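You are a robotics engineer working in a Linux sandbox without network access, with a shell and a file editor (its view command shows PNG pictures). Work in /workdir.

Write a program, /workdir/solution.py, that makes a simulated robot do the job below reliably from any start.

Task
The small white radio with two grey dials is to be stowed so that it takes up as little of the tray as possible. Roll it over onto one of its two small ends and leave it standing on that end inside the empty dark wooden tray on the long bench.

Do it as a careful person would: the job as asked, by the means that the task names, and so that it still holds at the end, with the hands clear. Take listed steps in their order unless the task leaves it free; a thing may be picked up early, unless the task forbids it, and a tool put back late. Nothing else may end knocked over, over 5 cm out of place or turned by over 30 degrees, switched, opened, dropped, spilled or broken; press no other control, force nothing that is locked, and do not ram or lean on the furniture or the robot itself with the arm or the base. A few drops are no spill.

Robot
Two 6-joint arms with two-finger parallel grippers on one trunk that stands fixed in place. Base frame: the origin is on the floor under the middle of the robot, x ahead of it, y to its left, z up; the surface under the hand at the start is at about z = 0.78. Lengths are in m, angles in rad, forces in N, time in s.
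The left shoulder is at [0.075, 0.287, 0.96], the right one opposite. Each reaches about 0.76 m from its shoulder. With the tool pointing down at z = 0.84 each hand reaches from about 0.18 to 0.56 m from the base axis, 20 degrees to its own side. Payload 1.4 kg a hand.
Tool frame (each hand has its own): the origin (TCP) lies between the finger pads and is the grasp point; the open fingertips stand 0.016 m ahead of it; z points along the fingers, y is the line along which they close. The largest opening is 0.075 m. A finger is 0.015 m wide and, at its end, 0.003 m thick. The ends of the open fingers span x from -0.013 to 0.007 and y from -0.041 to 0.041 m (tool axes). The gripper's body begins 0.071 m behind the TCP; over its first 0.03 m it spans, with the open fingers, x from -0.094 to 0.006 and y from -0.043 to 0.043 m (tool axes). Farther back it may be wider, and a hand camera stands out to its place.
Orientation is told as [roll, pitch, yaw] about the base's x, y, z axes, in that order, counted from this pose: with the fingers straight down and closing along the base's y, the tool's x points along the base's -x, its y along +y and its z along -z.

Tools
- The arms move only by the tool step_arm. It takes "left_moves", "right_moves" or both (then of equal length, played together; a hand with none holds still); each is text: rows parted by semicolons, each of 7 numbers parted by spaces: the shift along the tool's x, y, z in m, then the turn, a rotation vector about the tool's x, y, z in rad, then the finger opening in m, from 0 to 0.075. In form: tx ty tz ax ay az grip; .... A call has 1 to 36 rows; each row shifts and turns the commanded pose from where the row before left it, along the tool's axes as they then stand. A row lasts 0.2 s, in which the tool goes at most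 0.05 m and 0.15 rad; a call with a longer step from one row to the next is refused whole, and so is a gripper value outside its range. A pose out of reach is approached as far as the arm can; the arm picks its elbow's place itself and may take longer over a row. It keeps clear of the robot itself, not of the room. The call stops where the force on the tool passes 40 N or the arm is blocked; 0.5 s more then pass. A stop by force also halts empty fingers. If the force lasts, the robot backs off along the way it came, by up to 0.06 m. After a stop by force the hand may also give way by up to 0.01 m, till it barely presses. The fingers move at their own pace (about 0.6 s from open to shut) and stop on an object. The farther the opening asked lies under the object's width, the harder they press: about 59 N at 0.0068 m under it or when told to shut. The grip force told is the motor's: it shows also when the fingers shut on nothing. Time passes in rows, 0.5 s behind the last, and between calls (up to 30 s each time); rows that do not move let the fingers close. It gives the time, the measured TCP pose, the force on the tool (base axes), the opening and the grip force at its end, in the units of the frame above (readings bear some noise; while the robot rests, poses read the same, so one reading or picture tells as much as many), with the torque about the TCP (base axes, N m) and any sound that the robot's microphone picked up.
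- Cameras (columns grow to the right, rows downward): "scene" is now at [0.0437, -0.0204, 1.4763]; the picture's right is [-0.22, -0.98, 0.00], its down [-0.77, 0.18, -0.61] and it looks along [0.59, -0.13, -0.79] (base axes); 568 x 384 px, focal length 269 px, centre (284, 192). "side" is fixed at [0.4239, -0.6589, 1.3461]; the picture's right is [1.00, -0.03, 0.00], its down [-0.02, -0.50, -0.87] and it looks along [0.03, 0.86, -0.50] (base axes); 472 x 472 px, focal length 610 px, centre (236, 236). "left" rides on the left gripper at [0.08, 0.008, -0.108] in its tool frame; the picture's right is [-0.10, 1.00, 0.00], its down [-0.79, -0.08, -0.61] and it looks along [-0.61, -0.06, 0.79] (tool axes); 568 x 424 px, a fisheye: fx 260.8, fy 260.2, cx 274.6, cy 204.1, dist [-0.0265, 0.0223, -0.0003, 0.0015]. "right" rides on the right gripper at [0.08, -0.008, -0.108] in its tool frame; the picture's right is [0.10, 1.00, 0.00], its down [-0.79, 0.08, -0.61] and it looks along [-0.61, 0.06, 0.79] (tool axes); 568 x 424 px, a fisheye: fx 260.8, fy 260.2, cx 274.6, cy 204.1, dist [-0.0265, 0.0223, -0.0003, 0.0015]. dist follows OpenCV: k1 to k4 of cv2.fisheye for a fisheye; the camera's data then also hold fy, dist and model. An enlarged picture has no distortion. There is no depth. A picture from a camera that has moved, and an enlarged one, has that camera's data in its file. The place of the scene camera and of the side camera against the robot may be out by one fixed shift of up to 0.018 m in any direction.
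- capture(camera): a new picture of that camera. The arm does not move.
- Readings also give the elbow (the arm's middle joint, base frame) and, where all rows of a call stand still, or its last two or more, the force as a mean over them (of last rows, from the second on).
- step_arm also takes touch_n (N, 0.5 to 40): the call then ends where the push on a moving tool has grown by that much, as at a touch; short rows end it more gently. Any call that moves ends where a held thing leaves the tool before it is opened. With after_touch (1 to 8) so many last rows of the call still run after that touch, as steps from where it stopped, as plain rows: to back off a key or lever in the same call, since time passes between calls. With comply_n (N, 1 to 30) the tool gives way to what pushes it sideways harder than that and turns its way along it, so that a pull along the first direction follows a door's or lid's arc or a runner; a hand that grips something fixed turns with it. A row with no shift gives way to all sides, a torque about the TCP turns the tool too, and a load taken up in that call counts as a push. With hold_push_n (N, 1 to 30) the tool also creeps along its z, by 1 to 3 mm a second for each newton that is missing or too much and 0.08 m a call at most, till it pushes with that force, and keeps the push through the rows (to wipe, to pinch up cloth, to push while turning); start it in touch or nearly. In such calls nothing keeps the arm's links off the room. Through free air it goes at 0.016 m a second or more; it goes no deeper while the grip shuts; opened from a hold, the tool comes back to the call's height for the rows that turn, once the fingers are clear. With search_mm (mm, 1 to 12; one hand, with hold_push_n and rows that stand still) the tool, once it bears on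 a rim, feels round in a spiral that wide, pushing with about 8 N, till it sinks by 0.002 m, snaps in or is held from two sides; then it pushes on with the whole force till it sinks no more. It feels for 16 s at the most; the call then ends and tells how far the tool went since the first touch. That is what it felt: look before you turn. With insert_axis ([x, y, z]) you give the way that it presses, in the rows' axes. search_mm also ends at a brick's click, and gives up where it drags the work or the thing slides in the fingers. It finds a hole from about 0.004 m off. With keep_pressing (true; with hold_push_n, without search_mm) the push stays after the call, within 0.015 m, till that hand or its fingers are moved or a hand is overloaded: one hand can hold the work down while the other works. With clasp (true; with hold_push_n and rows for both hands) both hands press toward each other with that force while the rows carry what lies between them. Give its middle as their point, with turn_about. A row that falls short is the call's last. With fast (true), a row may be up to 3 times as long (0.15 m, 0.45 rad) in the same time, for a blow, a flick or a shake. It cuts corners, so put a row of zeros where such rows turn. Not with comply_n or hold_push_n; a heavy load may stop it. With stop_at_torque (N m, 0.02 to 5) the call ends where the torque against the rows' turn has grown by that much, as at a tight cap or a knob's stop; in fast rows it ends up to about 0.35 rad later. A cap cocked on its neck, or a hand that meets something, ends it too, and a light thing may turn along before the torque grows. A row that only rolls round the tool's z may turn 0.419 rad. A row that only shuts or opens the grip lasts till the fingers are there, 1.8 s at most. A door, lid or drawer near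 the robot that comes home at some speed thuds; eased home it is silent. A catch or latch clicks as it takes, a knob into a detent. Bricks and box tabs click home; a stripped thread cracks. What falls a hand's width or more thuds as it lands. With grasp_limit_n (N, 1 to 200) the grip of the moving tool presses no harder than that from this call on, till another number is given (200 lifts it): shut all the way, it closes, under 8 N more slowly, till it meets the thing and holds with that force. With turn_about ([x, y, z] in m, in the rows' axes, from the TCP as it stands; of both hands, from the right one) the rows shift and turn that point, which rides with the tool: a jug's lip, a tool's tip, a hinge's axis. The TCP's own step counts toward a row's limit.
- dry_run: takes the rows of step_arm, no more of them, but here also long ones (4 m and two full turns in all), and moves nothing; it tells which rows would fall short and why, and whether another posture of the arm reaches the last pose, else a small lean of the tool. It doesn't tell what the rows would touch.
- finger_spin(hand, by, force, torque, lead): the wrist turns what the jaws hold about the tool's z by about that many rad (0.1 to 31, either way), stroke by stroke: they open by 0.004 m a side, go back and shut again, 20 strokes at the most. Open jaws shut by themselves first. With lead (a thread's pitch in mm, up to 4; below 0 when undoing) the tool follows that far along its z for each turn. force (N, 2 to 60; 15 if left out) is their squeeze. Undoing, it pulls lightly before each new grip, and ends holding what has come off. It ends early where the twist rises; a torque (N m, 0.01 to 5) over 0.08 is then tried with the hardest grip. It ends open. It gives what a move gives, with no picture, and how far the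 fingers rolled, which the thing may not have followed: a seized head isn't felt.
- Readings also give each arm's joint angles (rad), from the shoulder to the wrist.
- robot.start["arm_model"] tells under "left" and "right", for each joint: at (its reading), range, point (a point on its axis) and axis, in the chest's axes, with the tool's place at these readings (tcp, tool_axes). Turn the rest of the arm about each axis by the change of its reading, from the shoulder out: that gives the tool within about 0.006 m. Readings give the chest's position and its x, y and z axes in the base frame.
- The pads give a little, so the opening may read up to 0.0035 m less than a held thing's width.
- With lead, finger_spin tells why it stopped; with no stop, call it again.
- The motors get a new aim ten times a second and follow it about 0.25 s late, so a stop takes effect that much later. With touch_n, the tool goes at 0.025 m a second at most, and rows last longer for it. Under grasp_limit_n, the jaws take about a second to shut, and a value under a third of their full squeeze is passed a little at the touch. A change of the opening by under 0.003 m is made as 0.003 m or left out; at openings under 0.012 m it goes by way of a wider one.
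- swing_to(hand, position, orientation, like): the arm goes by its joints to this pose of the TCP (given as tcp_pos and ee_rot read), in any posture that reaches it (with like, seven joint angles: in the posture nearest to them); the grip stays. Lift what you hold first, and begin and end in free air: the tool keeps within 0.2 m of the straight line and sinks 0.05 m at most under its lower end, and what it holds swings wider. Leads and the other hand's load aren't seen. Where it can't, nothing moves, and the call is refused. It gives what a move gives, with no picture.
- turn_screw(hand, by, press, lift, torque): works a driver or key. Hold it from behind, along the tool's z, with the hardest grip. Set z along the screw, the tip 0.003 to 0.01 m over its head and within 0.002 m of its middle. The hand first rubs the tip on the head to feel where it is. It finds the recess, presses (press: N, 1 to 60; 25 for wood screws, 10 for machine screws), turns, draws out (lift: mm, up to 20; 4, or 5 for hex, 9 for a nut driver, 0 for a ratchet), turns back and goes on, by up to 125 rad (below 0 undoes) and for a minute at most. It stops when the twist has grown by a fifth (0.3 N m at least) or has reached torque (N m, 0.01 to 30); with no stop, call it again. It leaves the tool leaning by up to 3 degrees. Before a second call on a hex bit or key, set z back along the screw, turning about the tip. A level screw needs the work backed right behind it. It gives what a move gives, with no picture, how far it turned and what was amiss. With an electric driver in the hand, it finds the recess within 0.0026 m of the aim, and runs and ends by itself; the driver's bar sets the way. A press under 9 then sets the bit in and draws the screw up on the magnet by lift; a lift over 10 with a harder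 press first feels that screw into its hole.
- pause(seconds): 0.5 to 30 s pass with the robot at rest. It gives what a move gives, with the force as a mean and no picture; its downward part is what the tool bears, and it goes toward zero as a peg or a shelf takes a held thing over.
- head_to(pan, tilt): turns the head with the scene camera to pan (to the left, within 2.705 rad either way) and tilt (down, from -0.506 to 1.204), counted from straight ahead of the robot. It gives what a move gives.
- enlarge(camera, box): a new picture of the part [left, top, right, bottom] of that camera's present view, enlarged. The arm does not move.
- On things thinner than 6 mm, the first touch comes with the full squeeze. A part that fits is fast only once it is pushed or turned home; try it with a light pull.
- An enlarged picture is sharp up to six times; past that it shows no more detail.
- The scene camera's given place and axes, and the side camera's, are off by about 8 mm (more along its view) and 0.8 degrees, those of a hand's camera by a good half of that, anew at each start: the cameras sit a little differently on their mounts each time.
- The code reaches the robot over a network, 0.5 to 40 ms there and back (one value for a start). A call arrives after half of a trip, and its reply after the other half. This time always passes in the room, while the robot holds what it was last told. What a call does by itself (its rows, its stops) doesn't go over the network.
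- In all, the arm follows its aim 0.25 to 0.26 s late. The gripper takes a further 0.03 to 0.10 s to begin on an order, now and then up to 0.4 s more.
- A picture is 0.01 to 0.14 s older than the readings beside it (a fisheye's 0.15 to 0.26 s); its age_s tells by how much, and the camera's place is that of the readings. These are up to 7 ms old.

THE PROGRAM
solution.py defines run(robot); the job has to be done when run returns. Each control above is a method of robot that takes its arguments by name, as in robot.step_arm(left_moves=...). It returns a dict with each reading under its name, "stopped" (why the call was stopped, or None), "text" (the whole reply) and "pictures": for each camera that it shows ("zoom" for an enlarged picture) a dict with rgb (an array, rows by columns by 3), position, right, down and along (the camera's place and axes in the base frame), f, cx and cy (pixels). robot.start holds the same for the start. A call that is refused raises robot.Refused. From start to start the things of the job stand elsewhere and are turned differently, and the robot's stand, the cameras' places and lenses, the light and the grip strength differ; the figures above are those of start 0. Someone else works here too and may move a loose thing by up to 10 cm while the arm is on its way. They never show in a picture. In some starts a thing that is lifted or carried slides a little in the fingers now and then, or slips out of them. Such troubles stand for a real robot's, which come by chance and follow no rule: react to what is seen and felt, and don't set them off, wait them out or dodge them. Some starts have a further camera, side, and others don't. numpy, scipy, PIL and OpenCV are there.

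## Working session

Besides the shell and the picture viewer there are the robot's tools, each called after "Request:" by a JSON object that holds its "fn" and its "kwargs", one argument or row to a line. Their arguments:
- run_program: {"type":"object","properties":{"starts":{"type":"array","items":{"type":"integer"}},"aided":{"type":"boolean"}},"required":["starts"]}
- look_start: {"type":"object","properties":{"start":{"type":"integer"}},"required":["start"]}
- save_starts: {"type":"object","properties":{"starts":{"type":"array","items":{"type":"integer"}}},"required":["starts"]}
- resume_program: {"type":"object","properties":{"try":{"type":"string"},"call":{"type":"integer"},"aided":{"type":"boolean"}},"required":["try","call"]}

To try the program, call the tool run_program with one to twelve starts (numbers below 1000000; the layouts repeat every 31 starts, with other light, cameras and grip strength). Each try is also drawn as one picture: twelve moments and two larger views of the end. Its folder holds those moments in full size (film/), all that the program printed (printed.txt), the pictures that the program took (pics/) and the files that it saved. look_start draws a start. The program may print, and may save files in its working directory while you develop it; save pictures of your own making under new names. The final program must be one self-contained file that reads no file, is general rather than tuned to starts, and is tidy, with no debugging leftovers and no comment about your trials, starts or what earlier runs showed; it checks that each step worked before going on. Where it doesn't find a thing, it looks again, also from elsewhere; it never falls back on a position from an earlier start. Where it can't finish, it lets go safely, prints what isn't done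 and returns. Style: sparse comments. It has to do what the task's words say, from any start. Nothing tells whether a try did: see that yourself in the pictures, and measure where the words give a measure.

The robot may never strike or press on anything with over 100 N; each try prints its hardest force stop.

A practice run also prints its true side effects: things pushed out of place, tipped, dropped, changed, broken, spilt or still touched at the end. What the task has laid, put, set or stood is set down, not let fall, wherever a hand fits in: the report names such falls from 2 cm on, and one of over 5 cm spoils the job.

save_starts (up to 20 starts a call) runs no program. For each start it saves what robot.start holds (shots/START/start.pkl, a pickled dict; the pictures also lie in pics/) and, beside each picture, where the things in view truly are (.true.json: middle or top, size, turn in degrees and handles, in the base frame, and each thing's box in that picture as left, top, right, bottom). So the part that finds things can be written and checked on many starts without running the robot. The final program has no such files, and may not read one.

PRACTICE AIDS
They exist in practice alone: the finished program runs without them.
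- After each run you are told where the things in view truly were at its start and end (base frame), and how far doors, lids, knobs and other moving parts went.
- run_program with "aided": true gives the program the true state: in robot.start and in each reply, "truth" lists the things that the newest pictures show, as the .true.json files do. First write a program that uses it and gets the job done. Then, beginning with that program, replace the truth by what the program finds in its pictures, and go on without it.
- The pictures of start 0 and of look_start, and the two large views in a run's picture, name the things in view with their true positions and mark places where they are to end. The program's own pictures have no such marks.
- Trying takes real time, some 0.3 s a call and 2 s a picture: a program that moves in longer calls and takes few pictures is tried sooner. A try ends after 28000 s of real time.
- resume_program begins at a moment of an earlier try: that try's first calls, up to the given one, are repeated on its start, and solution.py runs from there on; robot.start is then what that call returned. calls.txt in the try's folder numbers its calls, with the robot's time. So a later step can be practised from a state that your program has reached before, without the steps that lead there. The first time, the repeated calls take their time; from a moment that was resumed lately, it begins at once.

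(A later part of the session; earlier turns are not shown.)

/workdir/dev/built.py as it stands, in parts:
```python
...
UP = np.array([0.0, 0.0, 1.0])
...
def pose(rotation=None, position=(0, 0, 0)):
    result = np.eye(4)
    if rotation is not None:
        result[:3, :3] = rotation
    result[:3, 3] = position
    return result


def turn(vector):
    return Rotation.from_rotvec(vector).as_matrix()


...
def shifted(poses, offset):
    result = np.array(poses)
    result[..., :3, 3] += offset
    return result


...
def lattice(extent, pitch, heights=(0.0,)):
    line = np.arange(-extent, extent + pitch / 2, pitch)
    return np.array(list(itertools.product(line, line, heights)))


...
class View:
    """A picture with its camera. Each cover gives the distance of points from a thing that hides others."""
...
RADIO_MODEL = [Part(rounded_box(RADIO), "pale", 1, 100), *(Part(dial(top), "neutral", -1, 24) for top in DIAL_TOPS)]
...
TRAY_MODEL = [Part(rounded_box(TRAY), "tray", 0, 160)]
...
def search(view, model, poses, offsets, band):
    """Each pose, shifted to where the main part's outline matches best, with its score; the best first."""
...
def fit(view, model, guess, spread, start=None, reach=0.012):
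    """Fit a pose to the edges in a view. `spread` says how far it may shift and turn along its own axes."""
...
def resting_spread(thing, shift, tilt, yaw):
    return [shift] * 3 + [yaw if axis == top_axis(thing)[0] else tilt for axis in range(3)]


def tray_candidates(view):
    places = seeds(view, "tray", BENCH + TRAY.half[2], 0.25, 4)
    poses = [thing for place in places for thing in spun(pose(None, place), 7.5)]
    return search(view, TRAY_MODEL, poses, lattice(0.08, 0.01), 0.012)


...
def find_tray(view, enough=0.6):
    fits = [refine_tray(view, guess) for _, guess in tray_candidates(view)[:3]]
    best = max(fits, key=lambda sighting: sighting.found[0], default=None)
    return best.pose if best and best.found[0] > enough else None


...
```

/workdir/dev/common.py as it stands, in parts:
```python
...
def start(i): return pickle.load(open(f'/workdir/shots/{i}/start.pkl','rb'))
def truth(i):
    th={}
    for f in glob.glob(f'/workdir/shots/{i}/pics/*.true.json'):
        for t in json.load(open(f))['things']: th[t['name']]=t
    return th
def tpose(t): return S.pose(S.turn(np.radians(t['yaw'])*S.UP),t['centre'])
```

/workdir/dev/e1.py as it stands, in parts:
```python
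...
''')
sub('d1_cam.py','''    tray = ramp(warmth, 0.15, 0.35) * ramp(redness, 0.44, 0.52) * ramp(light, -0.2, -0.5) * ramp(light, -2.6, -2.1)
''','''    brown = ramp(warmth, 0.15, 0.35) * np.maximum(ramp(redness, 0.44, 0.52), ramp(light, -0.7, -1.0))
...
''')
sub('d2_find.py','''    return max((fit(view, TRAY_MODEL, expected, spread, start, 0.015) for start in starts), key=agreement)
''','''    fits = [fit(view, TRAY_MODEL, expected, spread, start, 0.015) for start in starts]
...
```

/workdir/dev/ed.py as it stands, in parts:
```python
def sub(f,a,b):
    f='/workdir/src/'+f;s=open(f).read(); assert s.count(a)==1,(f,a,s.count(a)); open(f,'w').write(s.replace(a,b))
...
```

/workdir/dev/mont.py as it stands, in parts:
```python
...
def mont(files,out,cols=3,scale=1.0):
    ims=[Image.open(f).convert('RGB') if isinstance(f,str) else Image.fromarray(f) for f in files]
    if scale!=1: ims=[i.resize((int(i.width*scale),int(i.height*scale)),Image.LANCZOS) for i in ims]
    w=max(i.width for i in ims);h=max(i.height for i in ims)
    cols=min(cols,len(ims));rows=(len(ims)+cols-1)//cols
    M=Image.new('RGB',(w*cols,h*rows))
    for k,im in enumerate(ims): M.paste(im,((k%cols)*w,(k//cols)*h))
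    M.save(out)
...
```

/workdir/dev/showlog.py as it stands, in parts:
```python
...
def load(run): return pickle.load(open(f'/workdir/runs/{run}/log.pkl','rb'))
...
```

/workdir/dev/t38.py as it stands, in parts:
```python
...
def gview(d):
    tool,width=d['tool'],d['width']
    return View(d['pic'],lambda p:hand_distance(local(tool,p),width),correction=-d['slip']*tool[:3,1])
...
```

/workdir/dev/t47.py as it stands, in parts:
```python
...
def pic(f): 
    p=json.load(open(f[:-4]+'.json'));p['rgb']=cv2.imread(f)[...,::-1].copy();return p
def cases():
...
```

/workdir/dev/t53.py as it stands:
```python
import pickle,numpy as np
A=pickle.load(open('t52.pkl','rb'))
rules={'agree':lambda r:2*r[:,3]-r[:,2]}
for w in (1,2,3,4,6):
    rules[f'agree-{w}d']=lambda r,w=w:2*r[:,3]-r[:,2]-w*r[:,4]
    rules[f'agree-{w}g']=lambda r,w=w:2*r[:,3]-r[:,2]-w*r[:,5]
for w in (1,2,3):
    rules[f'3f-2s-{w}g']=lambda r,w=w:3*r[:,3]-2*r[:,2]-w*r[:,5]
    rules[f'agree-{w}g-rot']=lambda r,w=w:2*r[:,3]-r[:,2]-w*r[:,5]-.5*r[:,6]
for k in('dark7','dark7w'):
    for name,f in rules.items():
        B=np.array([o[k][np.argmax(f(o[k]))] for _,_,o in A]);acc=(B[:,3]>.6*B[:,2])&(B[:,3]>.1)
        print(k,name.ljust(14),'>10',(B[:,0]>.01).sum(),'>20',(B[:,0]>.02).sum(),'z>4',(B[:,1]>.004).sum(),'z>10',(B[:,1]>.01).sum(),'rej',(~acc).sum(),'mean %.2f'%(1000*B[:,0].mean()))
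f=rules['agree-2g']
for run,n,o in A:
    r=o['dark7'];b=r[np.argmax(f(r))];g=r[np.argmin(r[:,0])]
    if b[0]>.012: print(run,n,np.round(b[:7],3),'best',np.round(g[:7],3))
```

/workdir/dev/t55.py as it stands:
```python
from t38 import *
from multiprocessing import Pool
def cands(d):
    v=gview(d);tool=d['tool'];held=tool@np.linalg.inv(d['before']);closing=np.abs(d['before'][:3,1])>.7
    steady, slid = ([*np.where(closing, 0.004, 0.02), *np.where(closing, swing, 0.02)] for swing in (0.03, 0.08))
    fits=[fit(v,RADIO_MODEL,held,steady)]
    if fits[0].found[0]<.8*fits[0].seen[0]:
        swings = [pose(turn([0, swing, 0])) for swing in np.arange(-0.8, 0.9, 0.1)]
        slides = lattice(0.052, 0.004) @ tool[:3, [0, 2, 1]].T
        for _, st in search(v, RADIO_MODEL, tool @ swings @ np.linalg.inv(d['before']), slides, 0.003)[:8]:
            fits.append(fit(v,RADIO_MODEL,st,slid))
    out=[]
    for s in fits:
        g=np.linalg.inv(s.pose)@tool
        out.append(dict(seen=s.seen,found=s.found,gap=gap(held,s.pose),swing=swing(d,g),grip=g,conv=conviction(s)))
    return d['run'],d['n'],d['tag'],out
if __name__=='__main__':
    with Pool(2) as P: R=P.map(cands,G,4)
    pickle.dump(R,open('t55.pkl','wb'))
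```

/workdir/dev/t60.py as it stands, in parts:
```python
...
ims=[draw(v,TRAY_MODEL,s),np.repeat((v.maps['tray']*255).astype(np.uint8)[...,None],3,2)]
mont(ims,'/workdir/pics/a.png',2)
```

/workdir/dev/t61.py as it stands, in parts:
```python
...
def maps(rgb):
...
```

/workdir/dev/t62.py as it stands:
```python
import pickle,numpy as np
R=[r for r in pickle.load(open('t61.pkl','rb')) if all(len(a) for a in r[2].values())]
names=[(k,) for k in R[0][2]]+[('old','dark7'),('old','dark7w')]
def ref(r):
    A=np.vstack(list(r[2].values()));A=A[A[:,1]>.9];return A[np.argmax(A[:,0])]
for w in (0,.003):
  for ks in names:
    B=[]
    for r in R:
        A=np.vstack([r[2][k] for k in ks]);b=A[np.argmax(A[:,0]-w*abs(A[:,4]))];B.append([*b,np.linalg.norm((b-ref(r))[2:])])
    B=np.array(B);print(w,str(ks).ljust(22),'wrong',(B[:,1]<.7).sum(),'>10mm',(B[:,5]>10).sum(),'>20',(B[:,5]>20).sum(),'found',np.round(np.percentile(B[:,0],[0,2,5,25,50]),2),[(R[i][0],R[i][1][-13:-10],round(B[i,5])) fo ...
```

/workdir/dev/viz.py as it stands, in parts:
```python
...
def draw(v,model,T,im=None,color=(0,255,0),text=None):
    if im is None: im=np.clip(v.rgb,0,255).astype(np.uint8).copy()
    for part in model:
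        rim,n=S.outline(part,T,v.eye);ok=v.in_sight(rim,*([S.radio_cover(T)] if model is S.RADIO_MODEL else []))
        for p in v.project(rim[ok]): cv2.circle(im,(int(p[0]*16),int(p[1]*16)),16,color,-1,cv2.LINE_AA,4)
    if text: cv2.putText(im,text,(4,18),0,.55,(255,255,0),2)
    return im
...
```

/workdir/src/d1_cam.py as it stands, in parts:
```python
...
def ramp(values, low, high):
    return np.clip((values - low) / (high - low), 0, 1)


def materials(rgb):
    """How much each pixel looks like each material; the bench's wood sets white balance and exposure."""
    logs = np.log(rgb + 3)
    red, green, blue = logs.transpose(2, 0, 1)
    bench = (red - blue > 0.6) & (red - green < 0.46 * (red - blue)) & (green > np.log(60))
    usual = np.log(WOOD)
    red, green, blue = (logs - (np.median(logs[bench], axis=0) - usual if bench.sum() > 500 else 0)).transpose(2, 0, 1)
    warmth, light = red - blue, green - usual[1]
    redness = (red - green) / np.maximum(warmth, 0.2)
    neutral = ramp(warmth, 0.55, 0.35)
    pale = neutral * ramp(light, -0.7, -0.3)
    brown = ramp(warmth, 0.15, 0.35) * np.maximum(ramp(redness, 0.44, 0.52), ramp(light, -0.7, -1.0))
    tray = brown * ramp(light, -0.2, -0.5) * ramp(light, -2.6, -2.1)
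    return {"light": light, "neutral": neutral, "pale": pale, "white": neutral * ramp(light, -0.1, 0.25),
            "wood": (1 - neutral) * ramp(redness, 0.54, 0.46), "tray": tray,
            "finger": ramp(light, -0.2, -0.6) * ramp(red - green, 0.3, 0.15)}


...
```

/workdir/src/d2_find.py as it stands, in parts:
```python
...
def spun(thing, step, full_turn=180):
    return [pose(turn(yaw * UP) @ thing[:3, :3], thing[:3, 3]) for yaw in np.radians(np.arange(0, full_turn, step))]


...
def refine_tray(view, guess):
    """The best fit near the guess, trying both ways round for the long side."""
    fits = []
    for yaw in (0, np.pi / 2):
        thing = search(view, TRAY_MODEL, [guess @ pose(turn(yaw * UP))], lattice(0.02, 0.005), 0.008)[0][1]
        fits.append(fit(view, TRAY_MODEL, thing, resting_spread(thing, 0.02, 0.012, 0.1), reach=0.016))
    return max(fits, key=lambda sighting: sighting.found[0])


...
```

```bash
cd /workdir/dev && python t53.py | grep -E "agree  |agree-3g " ; cat > t63.py <<'EOF'
from t61 import *
def two(c):
    run,f,k=c;v=View(pic(f));T=tpose(truth(k)['wooden desk tray']);out={}
    for name,m in maps(v.rgb).items():
        if name not in('dark7','dark7w'): continue
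        v.maps['tray']=m;fits=[]
        for _,g in tray_candidates(v)[:3]:
            for yaw in (0,np.pi/2):
                thing=search(v,TRAY_MODEL,[g@pose(turn(yaw*UP))],lattice(0.02,0.005),0.008)[0][1]
                for off in lattice(.025,.025):
                    st=shifted(thing,off)
                    fits.append(fit(v,TRAY_MODEL,st,resting_spread(thing,0.02,0.012,0.1),reach=0.016))
        out[name]=np.array([(b.found[0],abs(b.pose[:3,0]@T[:3,0]),*((b.pose-T)[:3,3]*1000)) for b in fits]).reshape(-1,5)
    return run,f,out
if __name__=='__main__':
    with Pool(2) as P: R=P.map(two,cases(),4)
    pickle.dump(R,open('t61.pkl','wb'))
EOF
time python t63.py; sed -i "s/+\[('old','dark7'),('old','dark7w')\]//" t62.py; python t62.py; python - <<'EOF'
import pickle,numpy as np
np.set_printoptions(suppress=True,precision=2)
for r in pickle.load(open('/workdir/dev/t61.pkl','rb')):
    if 'start61' in r[0] or '017_start30' in r[0]:
        for k,A in r[2].items():
            a=A[A[:,1]>.9];b=A[A[:,1]<.5];print(r[0],r[1][-13:],k,a[np.argmax(a[:,0])],b[np.argmax(b[:,0])])
EOF
```

```text
dark7 agree          >10 25 >20 13 z>4 25 z>10 13 rej 4 mean 6.78
dark7 agree-3g       >10 19 >20 6 z>4 20 z>10 9 rej 8 mean 4.96
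dark7w agree          >10 26 >20 8 z>4 28 z>10 9 rej 8 mean 5.47
dark7w agree-3g       >10 23 >20 7 z>4 26 z>10 8 rej 8 mean 5.25
0 ('dark7',)             wrong 2 >10mm 2 >20 2 found [0.8  0.86 0.88 0.94 0.99] [('032_start61', '005', 33), ('032_start61', '050', 31), ('017_start30', '005', 3), ('017_start30', '067', 2)]
0 ('dark7w',)            wrong 0 >10mm 0 >20 0 found [0.83 0.88 0.9  0.95 0.99] [('030_start33', '065', 1), ('030_start33', '006', 1), ('032_start64', '006', 1), ('022_start21', '052', 0)]
0.003 ('dark7',)             wrong 0 >10mm 0 >20 0 found [0.8  0.83 0.88 0.94 0.99] [('032_start61', '005', 4), ('032_start61', '050', 4), ('017_start30', '005', 2), ('017_start30', '067', 2)]
0.003 ('dark7w',)            wrong 0 >10mm 0 >20 0 found [0.83 0.88 0.9  0.95 0.99] [('030_start33', '065', 1), ('030_start41', '005', 1), ('023_start5', '150', 1), ('023_start5', '005', 1)]
017_start30 005_scene.png dark7 [ 0.8   1.   10.07  6.67  1.89] [ 0.71  0.   -4.35 -3.59  7.36]
017_start30 005_scene.png dark7w [ 0.93  1.   12.5   7.24 -0.14] [  0.71   0.01  36.39  -3.23 -53.26]
017_start30 067_scene.png dark7 [ 0.81  1.   10.54  6.84  1.8 ] [ 0.7   0.   -4.46 -3.66  7.83]
017_start30 067_scene.png dark7w [ 0.93  1.   12.27  6.94  0.49] [  0.69   0.01  35.86  -3.26 -51.9 ]
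032_start61 005_scene.png dark7 [  0.83   1.   -20.99   0.25   3.83] [  0.88   0.   -41.7   -0.3   24.21]
032_start61 005_scene.png dark7w [  0.99   1.   -18.06   0.82   0.82] [  0.75   0.02   3.89 -10.53 -54.54]
032_start61 050_scene.png dark7 [  0.82   1.   -20.83   0.3    3.77] [  0.86   0.01 -40.97   2.06  21.73]
032_start61 050_scene.png dark7w [  0.99   1.   -18.2    1.02   0.98] [  0.75   0.02   3.75 -10.61 -54.27]
real	2m14.587s
user	4m25.174s
sys	0m1.451s
```

```bash
cd /workdir/dev && cat > e3.py <<'EOF'
from ed import *
sub('d1_cam.py','brown = ramp(warmth, 0.15, 0.35) *','brown = ramp(warmth, 0.25, 0.45) *')
sub('d2_find.py','''    fits = []
    for yaw in (0, np.pi / 2):
        thing = search(view, TRAY_MODEL, [guess @ pose(turn(yaw * UP))], lattice(0.02, 0.005), 0.008)[0][1]
        fits.append(fit(view, TRAY_MODEL, thing, resting_spread(thing, 0.02, 0.012, 0.1), reach=0.016))
    return max(fits, key=lambda sighting: sighting.found[0])
''','''    spread = resting_spread(guess, 0.02, 0.012, 0.1)
    matches = search(view, TRAY_MODEL, spun(guess, 90), lattice(0.02, 0.005), 0.008)
    fits = [fit(view, TRAY_MODEL, shifted(match, offset), spread, reach=0.016)
            for _, match in matches for offset in lattice(0.025, 0.025)]
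    return max(fits, key=lambda sighting: sighting.found[0])
''')
EOF
python e3.py; cat > t64.py <<'EOF'
from t47 import *
def two(c):
    run,f,k=c;v=View(pic(f));T=tpose(truth(k)['wooden desk tray']);b=find_tray(v)
    return (np.nan,)*4 if b is None else (abs(b[:3,0]@T[:3,0]),*((b-T)[:3,3]*1000))
def shot(i):
    s=start(i);T=tpose(truth(i)['wooden desk tray']);b=find_tray(View(s['pictures']['scene']))
    return (np.nan,)*4 if b is None else (abs(b[:3,0]@T[:3,0]),*((b-T)[:3,3]*1000))
if __name__=='__main__':
    C=cases()
    with Pool(2) as P: A=np.array(P.map(two,C,4))
    print(len(A),'none',[C[i][:2] for i in np.flatnonzero(np.isnan(A[:,0]))],'wrong',(A[:,0]<.99).sum(),np.nanstd(A,0),np.nanmax(abs(A),0))
EOF
time python t64.py; cd /workdir && ./build.sh && python dev/lint.py
```

```text
186 none [] wrong 0 [0.     9.6398 7.6856 8.9151] [ 1.     23.3376 24.3708 24.5604]
1357 solution.py
undefined top LOG
undefined g LOG
undefined fit LOG
undefined choose_plan LOG
undefined survey LOG
undefined run LOG
attrs never read {'last'}
real	1m10.962s
user	2m18.512s
sys	0m0.914s
```

Request:
{"fn": "run_program", "kwargs": {
  "starts": [37216,60,63,18610,61,54,0,23],
  "aided": true
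}}

```text
start 37216: the program ran to its end; ended at 73 s after 39 calls; force stops 0; side effects: none; picture: runs/035_start37216/film.png
truly, at the start (base frame, m): battery radio middle [0.511, -0.185, 0.815], turned 118.0 degrees; wooden desk tray middle [0.392, 0.102, 0.807], turned 157.0 degrees; battery radio tuning dial middle [0.498, -0.154, 0.858], turned to -0.0 degrees (shut 0.0, open 270.0); battery radio volume dial middle [0.529, -0.213, 0.858], turned to -0.0 degrees (shut 0.0, open 240.0); taxi receipt middle [0.52, 0.33, 0.781], its own corners [[0.48, 0.362, 0.78], [0.475, 0.306, 0.78], [0.56, 0.298, 0.78], [0.565, 0.355, 0.78]], 100% lying open; visitor badge middle [0.51, -0.33, 0.78], turned -87.0 degrees; top bench drawer near the plant middle [0.438, 0.28, 0.64], slid to 0.0 (shut 0.0, open 0.39)
truly, at the end (base frame, m): battery radio middle [0.358, 0.136, 0.859], turned -84.0 degrees; wooden desk tray middle [0.392, 0.102, 0.807], turned 157.0 degrees; postal scale tare key middle [0.502, -0.545, 0.81], slid to -0.0 (shut 0.0, open 0.002); visitor badge middle [0.51, -0.33, 0.78], turned -87.0 degrees; taxi receipt middle [0.52, 0.33, 0.781], its own corners [[0.48, 0.362, 0.78], [0.475, 0.306, 0.78], [0.56, 0.298, 0.78], [0.565, 0.355, 0.78]], 100% lying open; battery radio tuning dial middle [0.382, 0.099, 0.892], turned to 0.0 degrees (shut 0.0, open 270.0); postal scale middle [0.58, -0.49, 0.799], turned -90.0 degrees; battery radio volume dial middle [0.382, 0.099, 0.826], turned to 0.0 degrees (shut 0.0, open 240.0); top bench drawer near the plant middle [0.438, 0.28, 0.64], slid to 0.0 (shut 0.0, open 0.39)
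truly, parts that move: battery radio tuning dial turns from 0 (shut) to 270 (open) degrees: -0 at the start, -0 to -0 on the way, 0 at the end; battery radio volume dial turns from 0 (shut) to 240 (open) degrees: -0 at the start, -0 to -0 on the way, 0 at the end; top bench drawer near the plant slides from 0 (shut) to 390 (open) mm: 0 at the start, 0 to 0 on the way, 0 at the end; postal scale tare key slides from 0 (shut) to 2 (open) mm: -0 at the start, -0 to -0 on the way, -0 at the end; label printer print key slides from 0 (shut) to 2 (open) mm: -0 at the start, -0 to -0 on the way, -0 at the end; plant leaf turns from -40 (shut) to 40 (open) degrees: -0.1 at the start, -0.1 to -0.1 on the way, -0.1 at the end; middle bench drawer near the plant slides from 0 (shut) to 390 (open) mm: 0 at the start, 0 to 0 on the way, 0 at the end
Done: the radio stands on its end inside the tray.

start 60: the program ran to its end; ended at 97 s after 54 calls; force stops 0; side effects: none; picture: runs/035_start60/film.png
truly, at the start (base frame, m): battery radio middle [0.503, -0.226, 0.815], turned -20.0 degrees; wooden desk tray middle [0.407, 0.109, 0.807], turned 81.0 degrees; battery radio volume dial middle [0.471, -0.217, 0.858], turned to 0.0 degrees (shut 0.0, open 240.0); battery radio tuning dial middle [0.533, -0.24, 0.858], turned to 0.0 degrees (shut 0.0, open 270.0); visitor badge middle [0.51, -0.33, 0.78], turned -87.0 degrees; taxi receipt middle [0.52, 0.33, 0.781], its own corners [[0.48, 0.362, 0.78], [0.475, 0.305, 0.78], [0.56, 0.298, 0.78], [0.565, 0.355, 0.78]], 100% lying open; top bench drawer near the plant middle [0.438, 0.28, 0.64], slid to 0.0 (shut 0.0, open 0.39); postal scale tare key middle [0.502, -0.545, 0.81], slid to -0.0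 (shut 0.0, open 0.002); postal scale middle [0.58, -0.49, 0.799], turned -90.0 degrees
truly, at the end (base frame, m): battery radio middle [0.451, 0.084, 0.859], turned 135.0 degrees; wooden desk tray middle [0.407, 0.109, 0.807], turned 81.0 degrees; postal scale tare key middle [0.502, -0.545, 0.81], slid to -0.0 (shut 0.0, open 0.002); visitor badge middle [0.51, -0.33, 0.78], turned -87.0 degrees; taxi receipt middle [0.52, 0.33, 0.781], its own corners [[0.48, 0.362, 0.78], [0.475, 0.305, 0.78], [0.56, 0.298, 0.78], [0.565, 0.355, 0.78]], 100% lying open; battery radio volume dial middle [0.412, 0.103, 0.892], turned to 0.0 degrees (shut 0.0, open 240.0); postal scale middle [0.58, -0.49, 0.799], turned -90.0 degrees; battery radio tuning dial middle [0.412, 0.103, 0.826], turned to 0.0 degrees (shut 0.0, open 270.0); plant leaf middle [0.2, 0.831, 0.917], turned to -0.1 degrees (shut -40.0, open 40.0); top bench drawer near the plant middle [0.438, 0.28, 0.64], slid to 0.0 (shut 0.0, open 0.39)
truly, parts that move: battery radio volume dial turns from 0 (shut) to 240 (open) degrees: 0 at the start, 0 to 0 on the way, 0 at the end; battery radio tuning dial turns from 0 (shut) to 270 (open) degrees: 0 at the start, 0 to 0 on the way, 0 at the end; top bench drawer near the plant slides from 0 (shut) to 390 (open) mm: 0 at the start, 0 to 0 on the way, 0 at the end; postal scale tare key slides from 0 (shut) to 2 (open) mm: -0 at the start, -0 to -0 on the way, -0 at the end; plant leaf turns from -40 (shut) to 40 (open) degrees: -0.1 at the start, -0.1 to -0.1 on the way, -0.1 at the end; label printer print key slides from 0 (shut) to 2 (open) mm: -0 at the start, -0 to -0 on the way, -0 at the end; two-hole punch lever turns from 0 (shut) to 50 (open) degrees: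 -0 at the start, -0 to -0 on the way, -0 at the end; label printer lid turns from 0 (shut) to 95 (open) degrees: -0 at the start, -0 to -0 on the way, -0 at the end
Setback: the radio is no longer where it was.
Done: the radio stands on its end inside the tray.

start 63: the program ran to its end; ended at 75 s after 40 calls; force stops 0; side effects: none; picture: runs/035_start63/film.png
truly, at the start (base frame, m): battery radio middle [0.539, -0.068, 0.815], turned 54.0 degrees; wooden desk tray middle [0.436, 0.173, 0.807], turned -2.0 degrees; battery radio volume dial middle [0.522, -0.097, 0.858], turned to 0.0 degrees (shut 0.0, open 240.0); battery radio tuning dial middle [0.561, -0.043, 0.858], turned to 0.0 degrees (shut 0.0, open 270.0); visitor badge middle [0.51, -0.28, 0.78], turned -87.0 degrees
truly, at the end (base frame, m): battery radio middle [0.382, 0.123, 0.859], turned 71.0 degrees; wooden desk tray middle [0.436, 0.173, 0.807], turned -2.0 degrees; postal scale tare key middle [0.502, -0.495, 0.81], slid to -0.0 (shut 0.0, open 0.002); taxi receipt middle [0.52, 0.38, 0.781], its own corners [[0.48, 0.412, 0.78], [0.475, 0.355, 0.78], [0.56, 0.348, 0.78], [0.565, 0.405, 0.78]], 100% lying open; visitor badge middle [0.51, -0.28, 0.78], turned -87.0 degrees; postal scale middle [0.58, -0.44, 0.799], turned -90.0 degrees; battery radio volume dial middle [0.394, 0.081, 0.892], turned to 0.0 degrees (shut 0.0, open 240.0); battery radio tuning dial middle [0.394, 0.081, 0.826], turned to 0.0 degrees (shut 0.0, open 270.0); top bench drawer near the plant middle [0.438, 0.33, 0.64], slid to 0.0 (shut 0.0, open 0.39)
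truly, parts that move: battery radio volume dial turns from 0 (shut) to 240 (open) degrees: 0 at the start, 0 to 0 on the way, 0 at the end; battery radio tuning dial turns from 0 (shut) to 270 (open) degrees: 0 at the start, 0 to 0 on the way, 0 at the end; top bench drawer near the plant slides from 0 (shut) to 390 (open) mm: 0 at the start, 0 to 0 on the way, 0 at the end; postal scale tare key slides from 0 (shut) to 2 (open) mm: -0 at the start, -0 to -0 on the way, -0 at the end; label printer print key slides from 0 (shut) to 2 (open) mm: -0 at the start, -0 to -0 on the way, -0 at the end
Done: the radio stands on its end inside the tray.

start 18610: the program ran to its end; ended at 78 s after 42 calls; force stops 0; side effects: none; picture: runs/035_start18610/film.png
truly, at the start (base frame, m): battery radio middle [0.547, -0.055, 0.815], turned 161.0 degrees; wooden desk tray middle [0.428, 0.194, 0.807], turned 91.0 degrees; battery radio tuning dial middle [0.517, -0.041, 0.858], turned to -0.0 degrees (shut 0.0, open 270.0); battery radio volume dial middle [0.579, -0.063, 0.858], turned to -0.0 degrees (shut 0.0, open 240.0); visitor badge middle [0.51, -0.28, 0.78], turned -87.0 degrees
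truly, at the end (base frame, m): battery radio middle [0.426, 0.173, 0.859], turned 114.0 degrees; wooden desk tray middle [0.428, 0.194, 0.807], turned 91.0 degrees; battery radio tuning dial middle [0.416, 0.215, 0.892], turned to 0.0 degrees (shut 0.0, open 270.0); battery radio volume dial middle [0.416, 0.215, 0.826], turned to 0.0 degrees (shut 0.0, open 240.0); postal scale tare key middle [0.502, -0.495, 0.81], slid to -0.0 (shut 0.0, open 0.002); taxi receipt middle [0.52, 0.38, 0.781], its own corners [[0.48, 0.412, 0.78], [0.475, 0.356, 0.78], [0.56, 0.348, 0.78], [0.565, 0.405, 0.78]], 100% lying open; visitor badge middle [0.51, -0.28, 0.78], turned -87.0 degrees; postal scale middle [0.58, -0.44, 0.799], turned -90.0 degrees; top bench drawer near the plant middle [0.438, 0.33, 0.64], slid to 0.0 (shut 0.0, open 0.39)
truly, parts that move: battery radio tuning dial turns from 0 (shut) to 270 (open) degrees: -0 at the start, -0 to -0 on the way, 0 at the end; battery radio volume dial turns from 0 (shut) to 240 (open) degrees: -0 at the start, -0 to -0 on the way, 0 at the end; top bench drawer near the plant slides from 0 (shut) to 390 (open) mm: 0 at the start, 0 to 0 on the way, 0 at the end; postal scale tare key slides from 0 (shut) to 2 (open) mm: -0 at the start, -0 to -0 on the way, -0 at the end; two-hole punch lever turns from 0 (shut) to 50 (open) degrees: -0 at the start, -0 to -0 on the way, -0 at the end; heavy stapler lever turns from 0 (shut) to 50 (open) degrees: -0 at the start, -0 to -0 on the way, -0 at the end; middle bench drawer near the plant slides from 0 (shut) to 390 (open) mm: 0 at the start, 0 to 0 on the way, 0 at the end
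Done: the radio stands on its end inside the tray.

start 61: the program ran to its end; ended at 106 s after 51 calls; force stops 0; side effects: none; picture: runs/035_start61/film.png
truly, at the start (base frame, m): battery radio middle [0.542, 0.005, 0.815], turned -94.0 degrees; wooden desk tray middle [0.327, 0.135, 0.807], turned 179.0 degrees; battery radio volume dial middle [0.541, 0.038, 0.858], turned to -0.0 degrees (shut 0.0, open 240.0); battery radio tuning dial middle [0.537, -0.028, 0.858], turned to -0.0 degrees (shut 0.0, open 270.0); taxi receipt middle [0.52, 0.38, 0.781], its own corners [[0.48, 0.412, 0.78], [0.475, 0.355, 0.78], [0.56, 0.348, 0.78], [0.565, 0.405, 0.78]], 100% lying open; visitor badge middle [0.51, -0.28, 0.78], turned -87.0 degrees; top bench drawer near the plant middle [0.438, 0.33, 0.64], slid to 0.0 (shut 0.0, open 0.39)
truly, at the end (base frame, m): battery radio middle [0.336, 0.132, 0.859], turned -96.0 degrees; wooden desk tray middle [0.327, 0.135, 0.807], turned 180.0 degrees; battery radio volume dial middle [0.339, 0.175, 0.892], turned to 0.0 degrees (shut 0.0, open 240.0); battery radio tuning dial middle [0.339, 0.175, 0.826], turned to 0.0 degrees (shut 0.0, open 270.0); postal scale tare key middle [0.502, -0.495, 0.81], slid to -0.0 (shut 0.0, open 0.002); taxi receipt middle [0.52, 0.38, 0.781], its own corners [[0.48, 0.412, 0.78], [0.475, 0.355, 0.78], [0.56, 0.348, 0.78], [0.565, 0.405, 0.78]], 100% lying open; visitor badge middle [0.51, -0.28, 0.78], turned -87.0 degrees; postal scale middle [0.58, -0.44, 0.799], turned -90.0 degrees; top bench drawer near the plant middle [0.438, 0.33, 0.64], slid to 0.0 (shut 0.0, open 0.39)
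truly, parts that move: battery radio volume dial turns from 0 (shut) to 240 (open) degrees: -0 at the start, -0 to -0 on the way, 0 at the end; battery radio tuning dial turns from 0 (shut) to 270 (open) degrees: -0 at the start, -0 to -0 on the way, 0 at the end; top bench drawer near the plant slides from 0 (shut) to 390 (open) mm: 0 at the start, 0 to 0 on the way, 0 at the end; postal scale tare key slides from 0 (shut) to 2 (open) mm: -0 at the start, -0 to -0 on the way, -0 at the end; heavy stapler lever turns from 0 (shut) to 50 (open) degrees: -0 at the start, -0 to -0 on the way, -0 at the end; two-hole punch lever turns from 0 (shut) to 50 (open) degrees: -0 at the start, -0 to -0 on the way, -0 at the end
Setback: the radio is no longer where it was.
Done: the radio stands on its end inside the tray.

start 54: the program ran to its end; ended at 138 s after 79 calls; force stops 0; side effects: none; picture: runs/035_start54/film.png
truly, at the start (base frame, m): battery radio middle [0.587, -0.161, 0.815], turned -33.0 degrees; wooden desk tray middle [0.334, 0.038, 0.807], turned 173.0 degrees; battery radio volume dial middle [0.558, -0.146, 0.858], turned to -0.0 degrees (shut 0.0, open 240.0); visitor badge middle [0.51, -0.33, 0.78], turned -87.0 degrees; taxi receipt middle [0.52, 0.33, 0.781], its own corners [[0.48, 0.362, 0.78], [0.475, 0.305, 0.78], [0.56, 0.298, 0.78], [0.565, 0.355, 0.78]], 100% lying open; battery radio tuning dial middle [0.613, -0.181, 0.858], turned to -0.0 degrees (shut 0.0, open 270.0); top bench drawer near the plant middle [0.438, 0.28, 0.64], slid to 0.0 (shut 0.0, open 0.39); postal scale tare key middle [0.502, -0.545, 0.81], slid to -0.0 (shut 0.0, open 0.002); postal scale middle [0.58, -0.49, 0.799], turned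 -90.0 degrees
truly, at the end (base frame, m): battery radio middle [0.314, 0.084, 0.859], turned 84.0 degrees; wooden desk tray middle [0.334, 0.038, 0.807], turned 173.0 degrees; postal scale tare key middle [0.502, -0.545, 0.81], slid to -0.0 (shut 0.0, open 0.002); visitor badge middle [0.51, -0.33, 0.78], turned -87.0 degrees; taxi receipt middle [0.52, 0.33, 0.781], its own corners [[0.48, 0.362, 0.78], [0.475, 0.305, 0.78], [0.56, 0.298, 0.78], [0.565, 0.355, 0.78]], 100% lying open; postal scale middle [0.58, -0.49, 0.799], turned -90.0 degrees; battery radio volume dial middle [0.333, 0.045, 0.892], turned to 0.0 degrees (shut 0.0, open 240.0); plant leaf middle [0.2, 0.831, 0.917], turned to -0.1 degrees (shut -40.0, open 40.0); battery radio tuning dial middle [0.333, 0.045, 0.826], turned to 0.0 degrees (shut 0.0, open 270.0); top bench drawer near the plant middle [0.438, 0.28, 0.64], slid to 0.0 (shut 0.0, open 0.39)
truly, parts that move: battery radio volume dial turns from 0 (shut) to 240 (open) degrees: -0 at the start, -0 to -0 on the way, 0 at the end; battery radio tuning dial turns from 0 (shut) to 270 (open) degrees: -0 at the start, -0 to -0 on the way, 0 at the end; top bench drawer near the plant slides from 0 (shut) to 390 (open) mm: 0 at the start, 0 to 0 on the way, 0 at the end; postal scale tare key slides from 0 (shut) to 2 (open) mm: -0 at the start, -0 to -0 on the way, -0 at the end; plant leaf turns from -40 (shut) to 40 (open) degrees: -0.1 at the start, -0.1 to -0.1 on the way, -0.1 at the end; label printer print key slides from 0 (shut) to 2 (open) mm: -0 at the start, -0 to -0 on the way, -0 at the end; two-hole punch lever turns from 0 (shut) to 50 (open) degrees: -0 at the start, -0 to -0 on the way, -0 at the end; label printer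 lid turns from 0 (shut) to 95 (open) degrees: -0 at the start, -0 to -0 on the way, -0 at the end
Setback: the radio is no longer where it was.
Setback: the right arm stopped: stopped in row 7 (right hand): the held thing left the tool; the commanded pose is now the measured one.
Done: the radio stands on its end inside the tray.

start 0: the program ran to its end; ended at 221 s after 127 calls; force stops 0; side effects: none; picture: runs/035_start0/film.png
truly, at the start (base frame, m): battery radio middle [0.58, -0.125, 0.815], turned -53.0 degrees; wooden desk tray middle [0.45, 0.1, 0.807], turned 90.0 degrees; battery radio volume dial middle [0.558, -0.1, 0.858], turned to -0.0 degrees (shut 0.0, open 240.0); battery radio tuning dial middle [0.598, -0.153, 0.858], turned to -0.0 degrees (shut 0.0, open 270.0); visitor badge middle [0.51, -0.33, 0.78], turned -87.0 degrees; taxi receipt middle [0.52, 0.33, 0.781], its own corners [[0.48, 0.362, 0.78], [0.475, 0.306, 0.78], [0.56, 0.298, 0.78], [0.565, 0.355, 0.78]], 100% lying open
truly, at the end (base frame, m): battery radio middle [0.472, 0.074, 0.859], turned -4.0 degrees; wooden desk tray middle [0.45, 0.1, 0.807], turned 90.0 degrees; postal scale tare key middle [0.502, -0.545, 0.81], slid to -0.0 (shut 0.0, open 0.002); visitor badge middle [0.51, -0.33, 0.78], turned -87.0 degrees; taxi receipt middle [0.52, 0.33, 0.781], its own corners [[0.48, 0.362, 0.78], [0.475, 0.306, 0.78], [0.56, 0.298, 0.78], [0.565, 0.355, 0.78]], 100% lying open; postal scale middle [0.58, -0.49, 0.799], turned -90.0 degrees; battery radio volume dial middle [0.432, 0.092, 0.892], turned to 0.0 degrees (shut 0.0, open 240.0); battery radio tuning dial middle [0.432, 0.092, 0.826], turned to 0.0 degrees (shut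 0.0, open 270.0); top bench drawer near the plant middle [0.438, 0.28, 0.64], slid to 0.0 (shut 0.0, open 0.39)
truly, parts that move: battery radio volume dial turns from 0 (shut) to 240 (open) degrees: -0 at the start, -0 to -0 on the way, 0 at the end; battery radio tuning dial turns from 0 (shut) to 270 (open) degrees: -0 at the start, -0 to -0 on the way, 0 at the end; top bench drawer near the plant slides from 0 (shut) to 390 (open) mm: 0 at the start, 0 to 0 on the way, 0 at the end; postal scale tare key slides from 0 (shut) to 2 (open) mm: -0 at the start, -0 to -0 on the way, -0 at the end; two-hole punch lever turns from 0 (shut) to 50 (open) degrees: -0 at the start, -0 to -0 on the way, -0 at the end; heavy stapler lever turns from 0 (shut) to 50 (open) degrees: -0 at the start, -0 to -0 on the way, -0 at the end; label printer print key slides from 0 (shut) to 2 (open) mm: -0 at the start, -0 to -0 on the way, -0 at the end; label printer lid turns from 0 (shut) to 95 (open) degrees: -0 at the start, -0 to -0 on the way, -0 at the end
Setback: the radio is no longer where it was.
Setback: the radio has slid to the fingertips.
Setback: the radio has slid to the fingertips.
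Done: the radio stands on its end inside the tray.

start 23: the program ran to its end; ended at 70 s after 38 calls; force stops 0; side effects: none; picture: runs/035_start23/film.png
truly, at the start (base frame, m): battery radio middle [0.587, -0.161, 0.815], turned -33.0 degrees; wooden desk tray middle [0.334, 0.038, 0.807], turned 173.0 degrees; battery radio volume dial middle [0.558, -0.145, 0.858], turned to -0.0 degrees (shut 0.0, open 240.0); taxi receipt middle [0.52, 0.33, 0.781], its own corners [[0.48, 0.362, 0.78], [0.475, 0.306, 0.78], [0.56, 0.298, 0.78], [0.565, 0.355, 0.78]], 100% lying open; visitor badge middle [0.51, -0.33, 0.78], turned -87.0 degrees; battery radio tuning dial middle [0.613, -0.181, 0.858], turned to -0.0 degrees (shut 0.0, open 270.0); top bench drawer near the plant middle [0.438, 0.28, 0.64], slid to 0.0 (shut 0.0, open 0.39); postal scale tare key middle [0.502, -0.545, 0.81], slid to -0.0 (shut 0.0, open 0.002); postal scale middle [0.58, -0.49, 0.799], turned -90.0 degrees
truly, at the end (base frame, m): battery radio middle [0.316, 0.083, 0.859], turned 85.0 degrees; wooden desk tray middle [0.334, 0.038, 0.807], turned 173.0 degrees; postal scale tare key middle [0.502, -0.545, 0.81], slid to -0.0 (shut 0.0, open 0.002); visitor badge middle [0.51, -0.33, 0.78], turned -87.0 degrees; taxi receipt middle [0.52, 0.33, 0.781], its own corners [[0.48, 0.362, 0.78], [0.475, 0.306, 0.78], [0.56, 0.298, 0.78], [0.565, 0.355, 0.78]], 100% lying open; postal scale middle [0.58, -0.49, 0.799], turned -90.0 degrees; battery radio volume dial middle [0.335, 0.044, 0.892], turned to 0.0 degrees (shut 0.0, open 240.0); plant leaf middle [0.2, 0.831, 0.917], turned to -0.1 degrees (shut -40.0, open 40.0); battery radio tuning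 dial middle [0.335, 0.044, 0.826], turned to 0.0 degrees (shut 0.0, open 270.0); top bench drawer near the plant middle [0.438, 0.28, 0.64], slid to 0.0 (shut 0.0, open 0.39)
truly, parts that move: battery radio volume dial turns from 0 (shut) to 240 (open) degrees: -0 at the start, -0 to -0 on the way, 0 at the end; battery radio tuning dial turns from 0 (shut) to 270 (open) degrees: -0 at the start, -0 to -0 on the way, 0 at the end; top bench drawer near the plant slides from 0 (shut) to 390 (open) mm: 0 at the start, 0 to 0 on the way, 0 at the end; postal scale tare key slides from 0 (shut) to 2 (open) mm: -0 at the start, -0 to -0 on the way, -0 at the end; plant leaf turns from -40 (shut) to 40 (open) degrees: -0.1 at the start, -0.1 to -0.1 on the way, -0.1 at the end; label printer print key slides from 0 (shut) to 2 (open) mm: -0 at the start, -0 to -0 on the way, -0 at the end; two-hole punch lever turns from 0 (shut) to 50 (open) degrees: -0 at the start, -0 to -0 on the way, -0 at the end; label printer lid turns from 0 (shut) to 95 (open) degrees: -0 at the start, -0 to -0 on the way, -0 at the end
Done: the radio stands on its end inside the tray.
```

```bash
cd /workdir/dev && python rep.py -f 035_start0 | cut -c1-190 | head -90; python rep.py 035_start54 027_start0 | cut -c1-190
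```

```text
== 035_start0
   4 true radio [0.58, -0.125, 0.815] yaw -53.0 tilt 0 tray [0.45, 0.1]
   5 survey radio [0.572, -0.132, 0.815] up [-0.  0.  1.] tray [0.442, 0.092]
   5 plan right lean 30 off -0.03 ease 0.62 goal [0.467, 0.068, 0.859] cam up True
       8 true radio [0.58, -0.125, 0.815] tilt 0 foot 0.78 in tool [-0.002, -0.004, 0.139] w 0.0749
       8 /sight_radio bias rot [-0.9 -0.7  2.5] goal [0.467, 0.068, 0.859]
       10 true radio [0.634, -0.119, 0.815] tilt 0 foot 0.78 in tool [-0.048, 0.036, 0.13] w 0.0749
   10 SETBACK the radio is no longer where it was
       10 /sight_radio bias rot [-0.9 -0.7  2.5] goal [0.467, 0.068, 0.859]
   10 SETBACK the radio is no longer where it was
   10 SETBACK the radio is no longer where it was
     10 withdraw t 23.0 off [0.003, 0.006]
   16 true radio [0.634, -0.119, 0.815] yaw -58.0 tilt 0 tray [0.45, 0.1]
   17 survey radio [0.627, -0.126, 0.815] up [ 0. -0.  1.] tray [0.442, 0.092]
   17 plan left lean 45 off -0.04 ease 0.58 goal [0.442, 0.092, 0.859] cam up True
       20 true radio [0.634, -0.119, 0.815] tilt 0 foot 0.78 in tool [0.01, 0.011, 0.143] w 0.0749
       20 /sight_radio bias rot [ 2.5  1.5 -1. ] goal [0.442, 0.092, 0.859]
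       22 true radio [0.634, -0.119, 0.815] tilt 0 foot 0.78 in tool [-0.031, -0.009, 0.108] w 0.0749
       22 /sight_radio bias rot [ 3.   1.6 -0.8] goal [0.442, 0.092, 0.859]
       25 true radio [0.634, -0.119, 0.815] tilt 0 foot 0.78 in tool [-0.032, -0.009, 0.073] w 0.0749
       25 /sight_radio bias rot [ 0.8  0.1 -1.2] goal [0.442, 0.092, 0.859]
       29 true radio [0.634, -0.119, 0.815] tilt 0 foot 0.78 in tool [-0.031, -0.004, 0.014] w 0.0749
       29 /sight_radio bias rot [ 0.8  0.1 -1.2] goal [0.442, 0.092, 0.859]
     29 grasp t 55.6 off [0.007, 0.008]
       34 true radio [0.634, -0.121, 0.938] tilt 7 foot 0.894 in tool [-0.031, -0.007, 0.015] w 0.0601
       34 grip [-0.026, 0.0, 0.032] lean 54
   34 SETBACK the radio has slid to the fingertips
     34 put_back t 62.0 off [0.002, 0.005]
     34 cross t 62.0 off [0.002, 0.005]
     37 roll t 65.9 off [0.003, 0.005]
       40 true radio [0.629, -0.125, 0.928] tilt 5 foot 0.886 in tool [-0.031, -0.012, 0.016] w 0.0601
       40 grip [-0.026, 0.0, 0.032] lean 54
     40 touch_down t 69.7 off [0.01, 0.014]
     47 withdraw t 79.6 off [0.002, 0.006]
   53 true radio [0.629, -0.122, 0.815] yaw -58.0 tilt 0 tray [0.45, 0.1]
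   54 survey radio [0.621, -0.129, 0.815] up [0. 0. 1.] tray [0.442, 0.092]
   54 plan left lean 45 off -0.04 ease 0.58 goal [0.442, 0.092, 0.859] cam up True
       57 true radio [0.629, -0.122, 0.815] tilt 0 foot 0.78 in tool [0.01, 0.01, 0.143] w 0.0749
       57 /sight_radio bias rot [ 2.4  1.5 -1.1] goal [0.442, 0.092, 0.859]
       60 true radio [0.629, -0.122, 0.815] tilt 0 foot 0.78 in tool [-0.033, -0.009, 0.108] w 0.0749
       60 /sight_radio bias rot [ 2.7  1.8 -0.8] goal [0.442, 0.092, 0.859]
       62 true radio [0.629, -0.122, 0.815] tilt 0 foot 0.78 in tool [-0.031, -0.007, 0.076] w 0.0749
       62 /sight_radio bias rot [ 2.1  1.4 -1. ] goal [0.442, 0.092, 0.859]
       65 true radio [0.629, -0.122, 0.815] tilt 0 foot 0.78 in tool [-0.028, -0.005, 0.017] w 0.0749
       65 /sight_radio bias rot [ 2.1  1.4 -1. ] goal [0.442, 0.092, 0.859]
     65 grasp t 111.6 off [0.002, 0.006]
       70 true radio [0.627, -0.122, 0.937] tilt 7 foot 0.894 in tool [-0.027, -0.008, 0.018] w 0.0601
       70 grip [-0.021, -0.0, 0.034] lean 55
   70 SETBACK the radio has slid to the fingertips
     70 put_back t 117.5 off [0.001, 0.004]
     70 cross t 117.5 off [0.001, 0.004]
     73 roll t 121.5 off [0.002, 0.005]
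       76 true radio [0.626, -0.128, 0.918] tilt 6 foot 0.876 in tool [-0.027, -0.012, 0.018] w 0.0601
       76 grip [-0.021, -0.0, 0.034] lean 55
     76 touch_down t 125.4 off [0.002, 0.004]
     83 withdraw t 135.3 off [0.001, 0.008]
   89 true radio [0.624, -0.124, 0.815] yaw -59.0 tilt 0 tray [0.45, 0.1]
   90 survey radio [0.617, -0.13, 0.815] up [ 0. -0.  1.] tray [0.442, 0.092]
   90 plan right lean 30 off -0.02 ease 0.33 goal [0.467, 0.068, 0.859] cam up True
       93 true radio [0.624, -0.124, 0.815] tilt 0 foot 0.78 in tool [0.011, -0.008, 0.135] w 0.0749
       93 /sight_radio bias rot [-1.  -1.4  2.5] goal [0.467, 0.068, 0.859]
       95 true radio [0.624, -0.124, 0.815] tilt 0 foot 0.78 in tool [-0.017, -0.005, 0.105] w 0.0749
       95 /sight_radio bias rot [-1.3 -0.6  2.6] goal [0.467, 0.068, 0.859]
       97 true radio [0.624, -0.124, 0.815] tilt 0 foot 0.78 in tool [-0.017, -0.01, 0.077] w 0.0749
       97 /sight_radio bias rot [-1.3 -0.7  2.3] goal [0.467, 0.068, 0.859]
       100 true radio [0.624, -0.124, 0.815] tilt 0 foot 0.78 in tool [-0.011, -0.007, 0.019] w 0.0749
       100 /sight_radio bias rot [-1.2 -0.5  2.2] goal [0.467, 0.068, 0.859]
     100 grasp t 167.5 off [0.002, 0.004]
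       104 true radio [0.628, -0.122, 0.918] tilt 20 foot 0.874 in tool [-0.011, -0.006, 0.021] w 0.0601
       104 grip [-0.011, 0.001, 0.013] lean 33
     104 cross t 173.6 off [0.002, 0.006]
       108 true radio [0.468, 0.063, 0.917] tilt 20 foot 0.872 in tool [-0.011, -0.009, 0.021] w 0.0601
       108 grip [-0.011, 0.0, 0.013] lean 33
       108 /sight_tray bias rot [ 0.  -1.7  1.8] goal [0.467, 0.068, 0.859]
     108 roll t 179.5 off [0.005, 0.01]
       112 true radio [0.477, 0.071, 0.886] tilt 90 foot 0.81 in tool [-0.018, 0.008, 0.025] w 0.0601
       112 grip [-0.01, -0.0, 0.014] lean 34
       112 /sight_tray bias rot [-1.2 -1.1  1. ] goal [0.467, 0.068, 0.859]
     112 touch_down t 193.0 off [0.001, 0.01]
       119 true radio [0.473, 0.073, 0.86] tilt 89 foot 0.784 in tool [-0.015, 0.01, 0.025] w 0.0601
       119 grip [-0.01, -0.001, 0.014] lean 34
       119 /sight_tray bias rot [-1.3 -0.8  1.4] goal [0.467, 0.068, 0.859]
     119 withdraw t 201.7 off [0.001, 0.011]
   126 true radio [0.472, 0.074, 0.859] yaw -4.0 tilt 90 tray [0.45, 0.1]
   127 survey radio [0.463, 0.066, 0.859] up [-1.  0. -0.] tray [0.442, 0.092]
== 035_start54
   4 true radio [0.587, -0.161, 0.815] yaw -33.0 tilt 0 tray [0.334, 0.038]
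   5 survey radio [0.583, -0.169, 0.815] up [ 0. -0.  1.] tray [0.333, 0.031]
   5 plan right lean 30 off -0.01 ease 1.0 goal [0.289, 0.086, 0.859] cam up True
   10 SETBACK the radio is no longer where it was
   10 SETBACK the radio is no longer where it was
   10 SETBACK the radio is no longer where it was
   16 true radio [0.636, -0.176, 0.815] yaw -33.0 tilt 0 tray [0.334, 0.038]
   17 survey radio [0.632, -0.184, 0.815] up [ 0. -0.  1.] tray [0.333, 0.031]
   17 plan right lean 35 off -0.02 ease 1.0 goal [0.311, 0.059, 0.859] cam up True
   35 STOP stopped in row 7 (right hand): the held thing left the tool; the comma width 0.0
   35 SETBACK the right arm stopped: stopped in row 7 (right hand): the he
   35 SETBACK the right arm stopped: stopped in row 7 (right hand): the he
   42 true radio [0.575, -0.077, 0.815] yaw -24.0 tilt 0 tray [0.334, 0.038]
   43 survey radio [0.572, -0.085, 0.815] up [-0.  0.  1.] tray [0.333, 0.031]
   43 plan right lean 25 off -0.01 ease 0.97 goal [0.289, 0.087, 0.859] cam up True
   78 true radio [0.314, 0.084, 0.859] yaw 84.0 tilt 90 tray [0.334, 0.038]
   79 survey radio [0.312, 0.078, 0.859] up [-1.  0.  0.] tray [0.333, 0.031]
== 027_start0
   4 true radio [0.58, -0.125, 0.815] yaw -53.0 tilt 0 tray [0.45, 0.1]
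   5 survey radio [0.572, -0.132, 0.815] up [0. 0. 1.] tray [0.442, 0.092]
   5 plan right lean 30 off -0.02 ease 0.59 goal [0.467, 0.068, 0.859] cam up True
   42 true radio [0.469, 0.08, 0.859] yaw -16.0 tilt 90 tray [0.45, 0.1]
   43 survey radio [0.46, 0.072, 0.859] up [-1. -0. -0.] tray [0.441, 0.092]
```

```bash
cd /workdir/dev && timeout 500 python t38.py renew 2>&1 | head -1; cat > t65.py <<'EOF'
from t55 import *
ims=[]
for d in G:
    if d['run']=='035_start0' and d['n'] in (34,40,70):
        _,_,_,o=cands(d);v=gview(d)
        for x in o: print(d['n'],np.round(x['seen'],2),np.round(x['found'],2),np.round(x['gap'],3),round(x['swing'],1),round(x['conv'],2))
        ims.append(draw(v,RADIO_MODEL,d['tool']@np.linalg.inv(o[0]['grip']),text=str(d['n'])))
        ims.append(np.repeat((v.maps['pale']*255).astype(np.uint8)[...,None],3,2))
mont(ims[:4],'/workdir/pics/a.png',2)
EOF
python t65.py
```

```text
414
34 [1.   0.54 0.  ] [0.25 0.17 0.  ] [0.008 0.015] 0.5 0.24
34 [1.   0.75 0.25] [0.25 0.   0.  ] [0.009 0.19 ] -11.2 0.15
34 [1.  0.5 0. ] [0.24 0.   0.  ] [0.031 0.201] 11.1 0.19
34 [1.   0.62 0.  ] [0.24 0.01 0.  ] [0.02  0.008] 0.1 0.18
34 [0.89 0.71 0.17] [0.2  0.01 0.  ] [0.031 0.107] -6.5 0.14
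34 [0.9  0.58 0.  ] [0.19 0.   0.  ] [0.036 0.092] 4.9 0.15
34 [0.84 1.   0.29] [0.2  0.29 0.02] [0.018 0.301] -17.3 0.18
34 [0.9  0.38 0.  ] [0.2  0.01 0.  ] [0.043 0.358] 19.8 0.18
34 [0.9  1.   0.54] [0.15 0.29 0.29] [0.013 0.353] -20.1 0.16
40 [1.   0.54 0.  ] [0.23 0.17 0.  ] [0.008 0.008] -0.3 0.22
40 [0.9  0.71 0.21] [0.17 0.   0.  ] [0.033 0.091] -6.0 0.1
40 [1.   0.75 0.21] [0.24 0.29 0.  ] [0.012 0.184] -11.2 0.21
40 [0.88 0.5  0.  ] [0.18 0.   0.  ] [0.038 0.207] 11.0 0.15
40 [0.89 0.58 0.  ] [0.17 0.   0.  ] [0.035 0.083] 4.0 0.13
40 [1.   0.21 0.  ] [0.33 0.   0.  ] [0.018 0.358] 19.3 0.31
40 [1.   0.62 0.  ] [0.17 0.   0.  ] [0.04  0.002] -0.8 0.11
40 [1.   0.38 0.  ] [0.2  0.01 0.  ] [0.043 0.343] 18.5 0.16
40 [0.9  1.   0.29] [0.19 0.29 0.02] [0.014 0.29 ] -17.1 0.16
70 [1.   0.54 0.  ] [0.24 0.29 0.  ] [0.003 0.012] 0.0 0.26
70 [1.   0.75 0.21] [0.13 0.   0.  ] [0.066 0.204] -12.2 0.03
70 [1.   0.71 0.  ] [0.12 0.   0.  ] [0.069 0.103] -6.5 0.05
70 [1.  0.5 0. ] [0.11 0.   0.  ] [0.063 0.201] 10.8 0.06
70 [1.   0.54 0.  ] [0.11 0.   0.  ] [0.068 0.103] 5.3 0.06
70 [1.   0.62 0.  ] [0.26 0.   0.  ] [0.013 0.027] -2.2 0.19
70 [1.   0.29 0.  ] [0.25 0.01 0.  ] [0.035 0.387] 21.0 0.23
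70 [0.98 0.75 0.21] [0.15 0.   0.  ] [0.029 0.297] -17.3 0.06
70 [0.89 1.   0.5 ] [0.15 0.47 0.35] [0.018 0.377] -21.7 0.22
```

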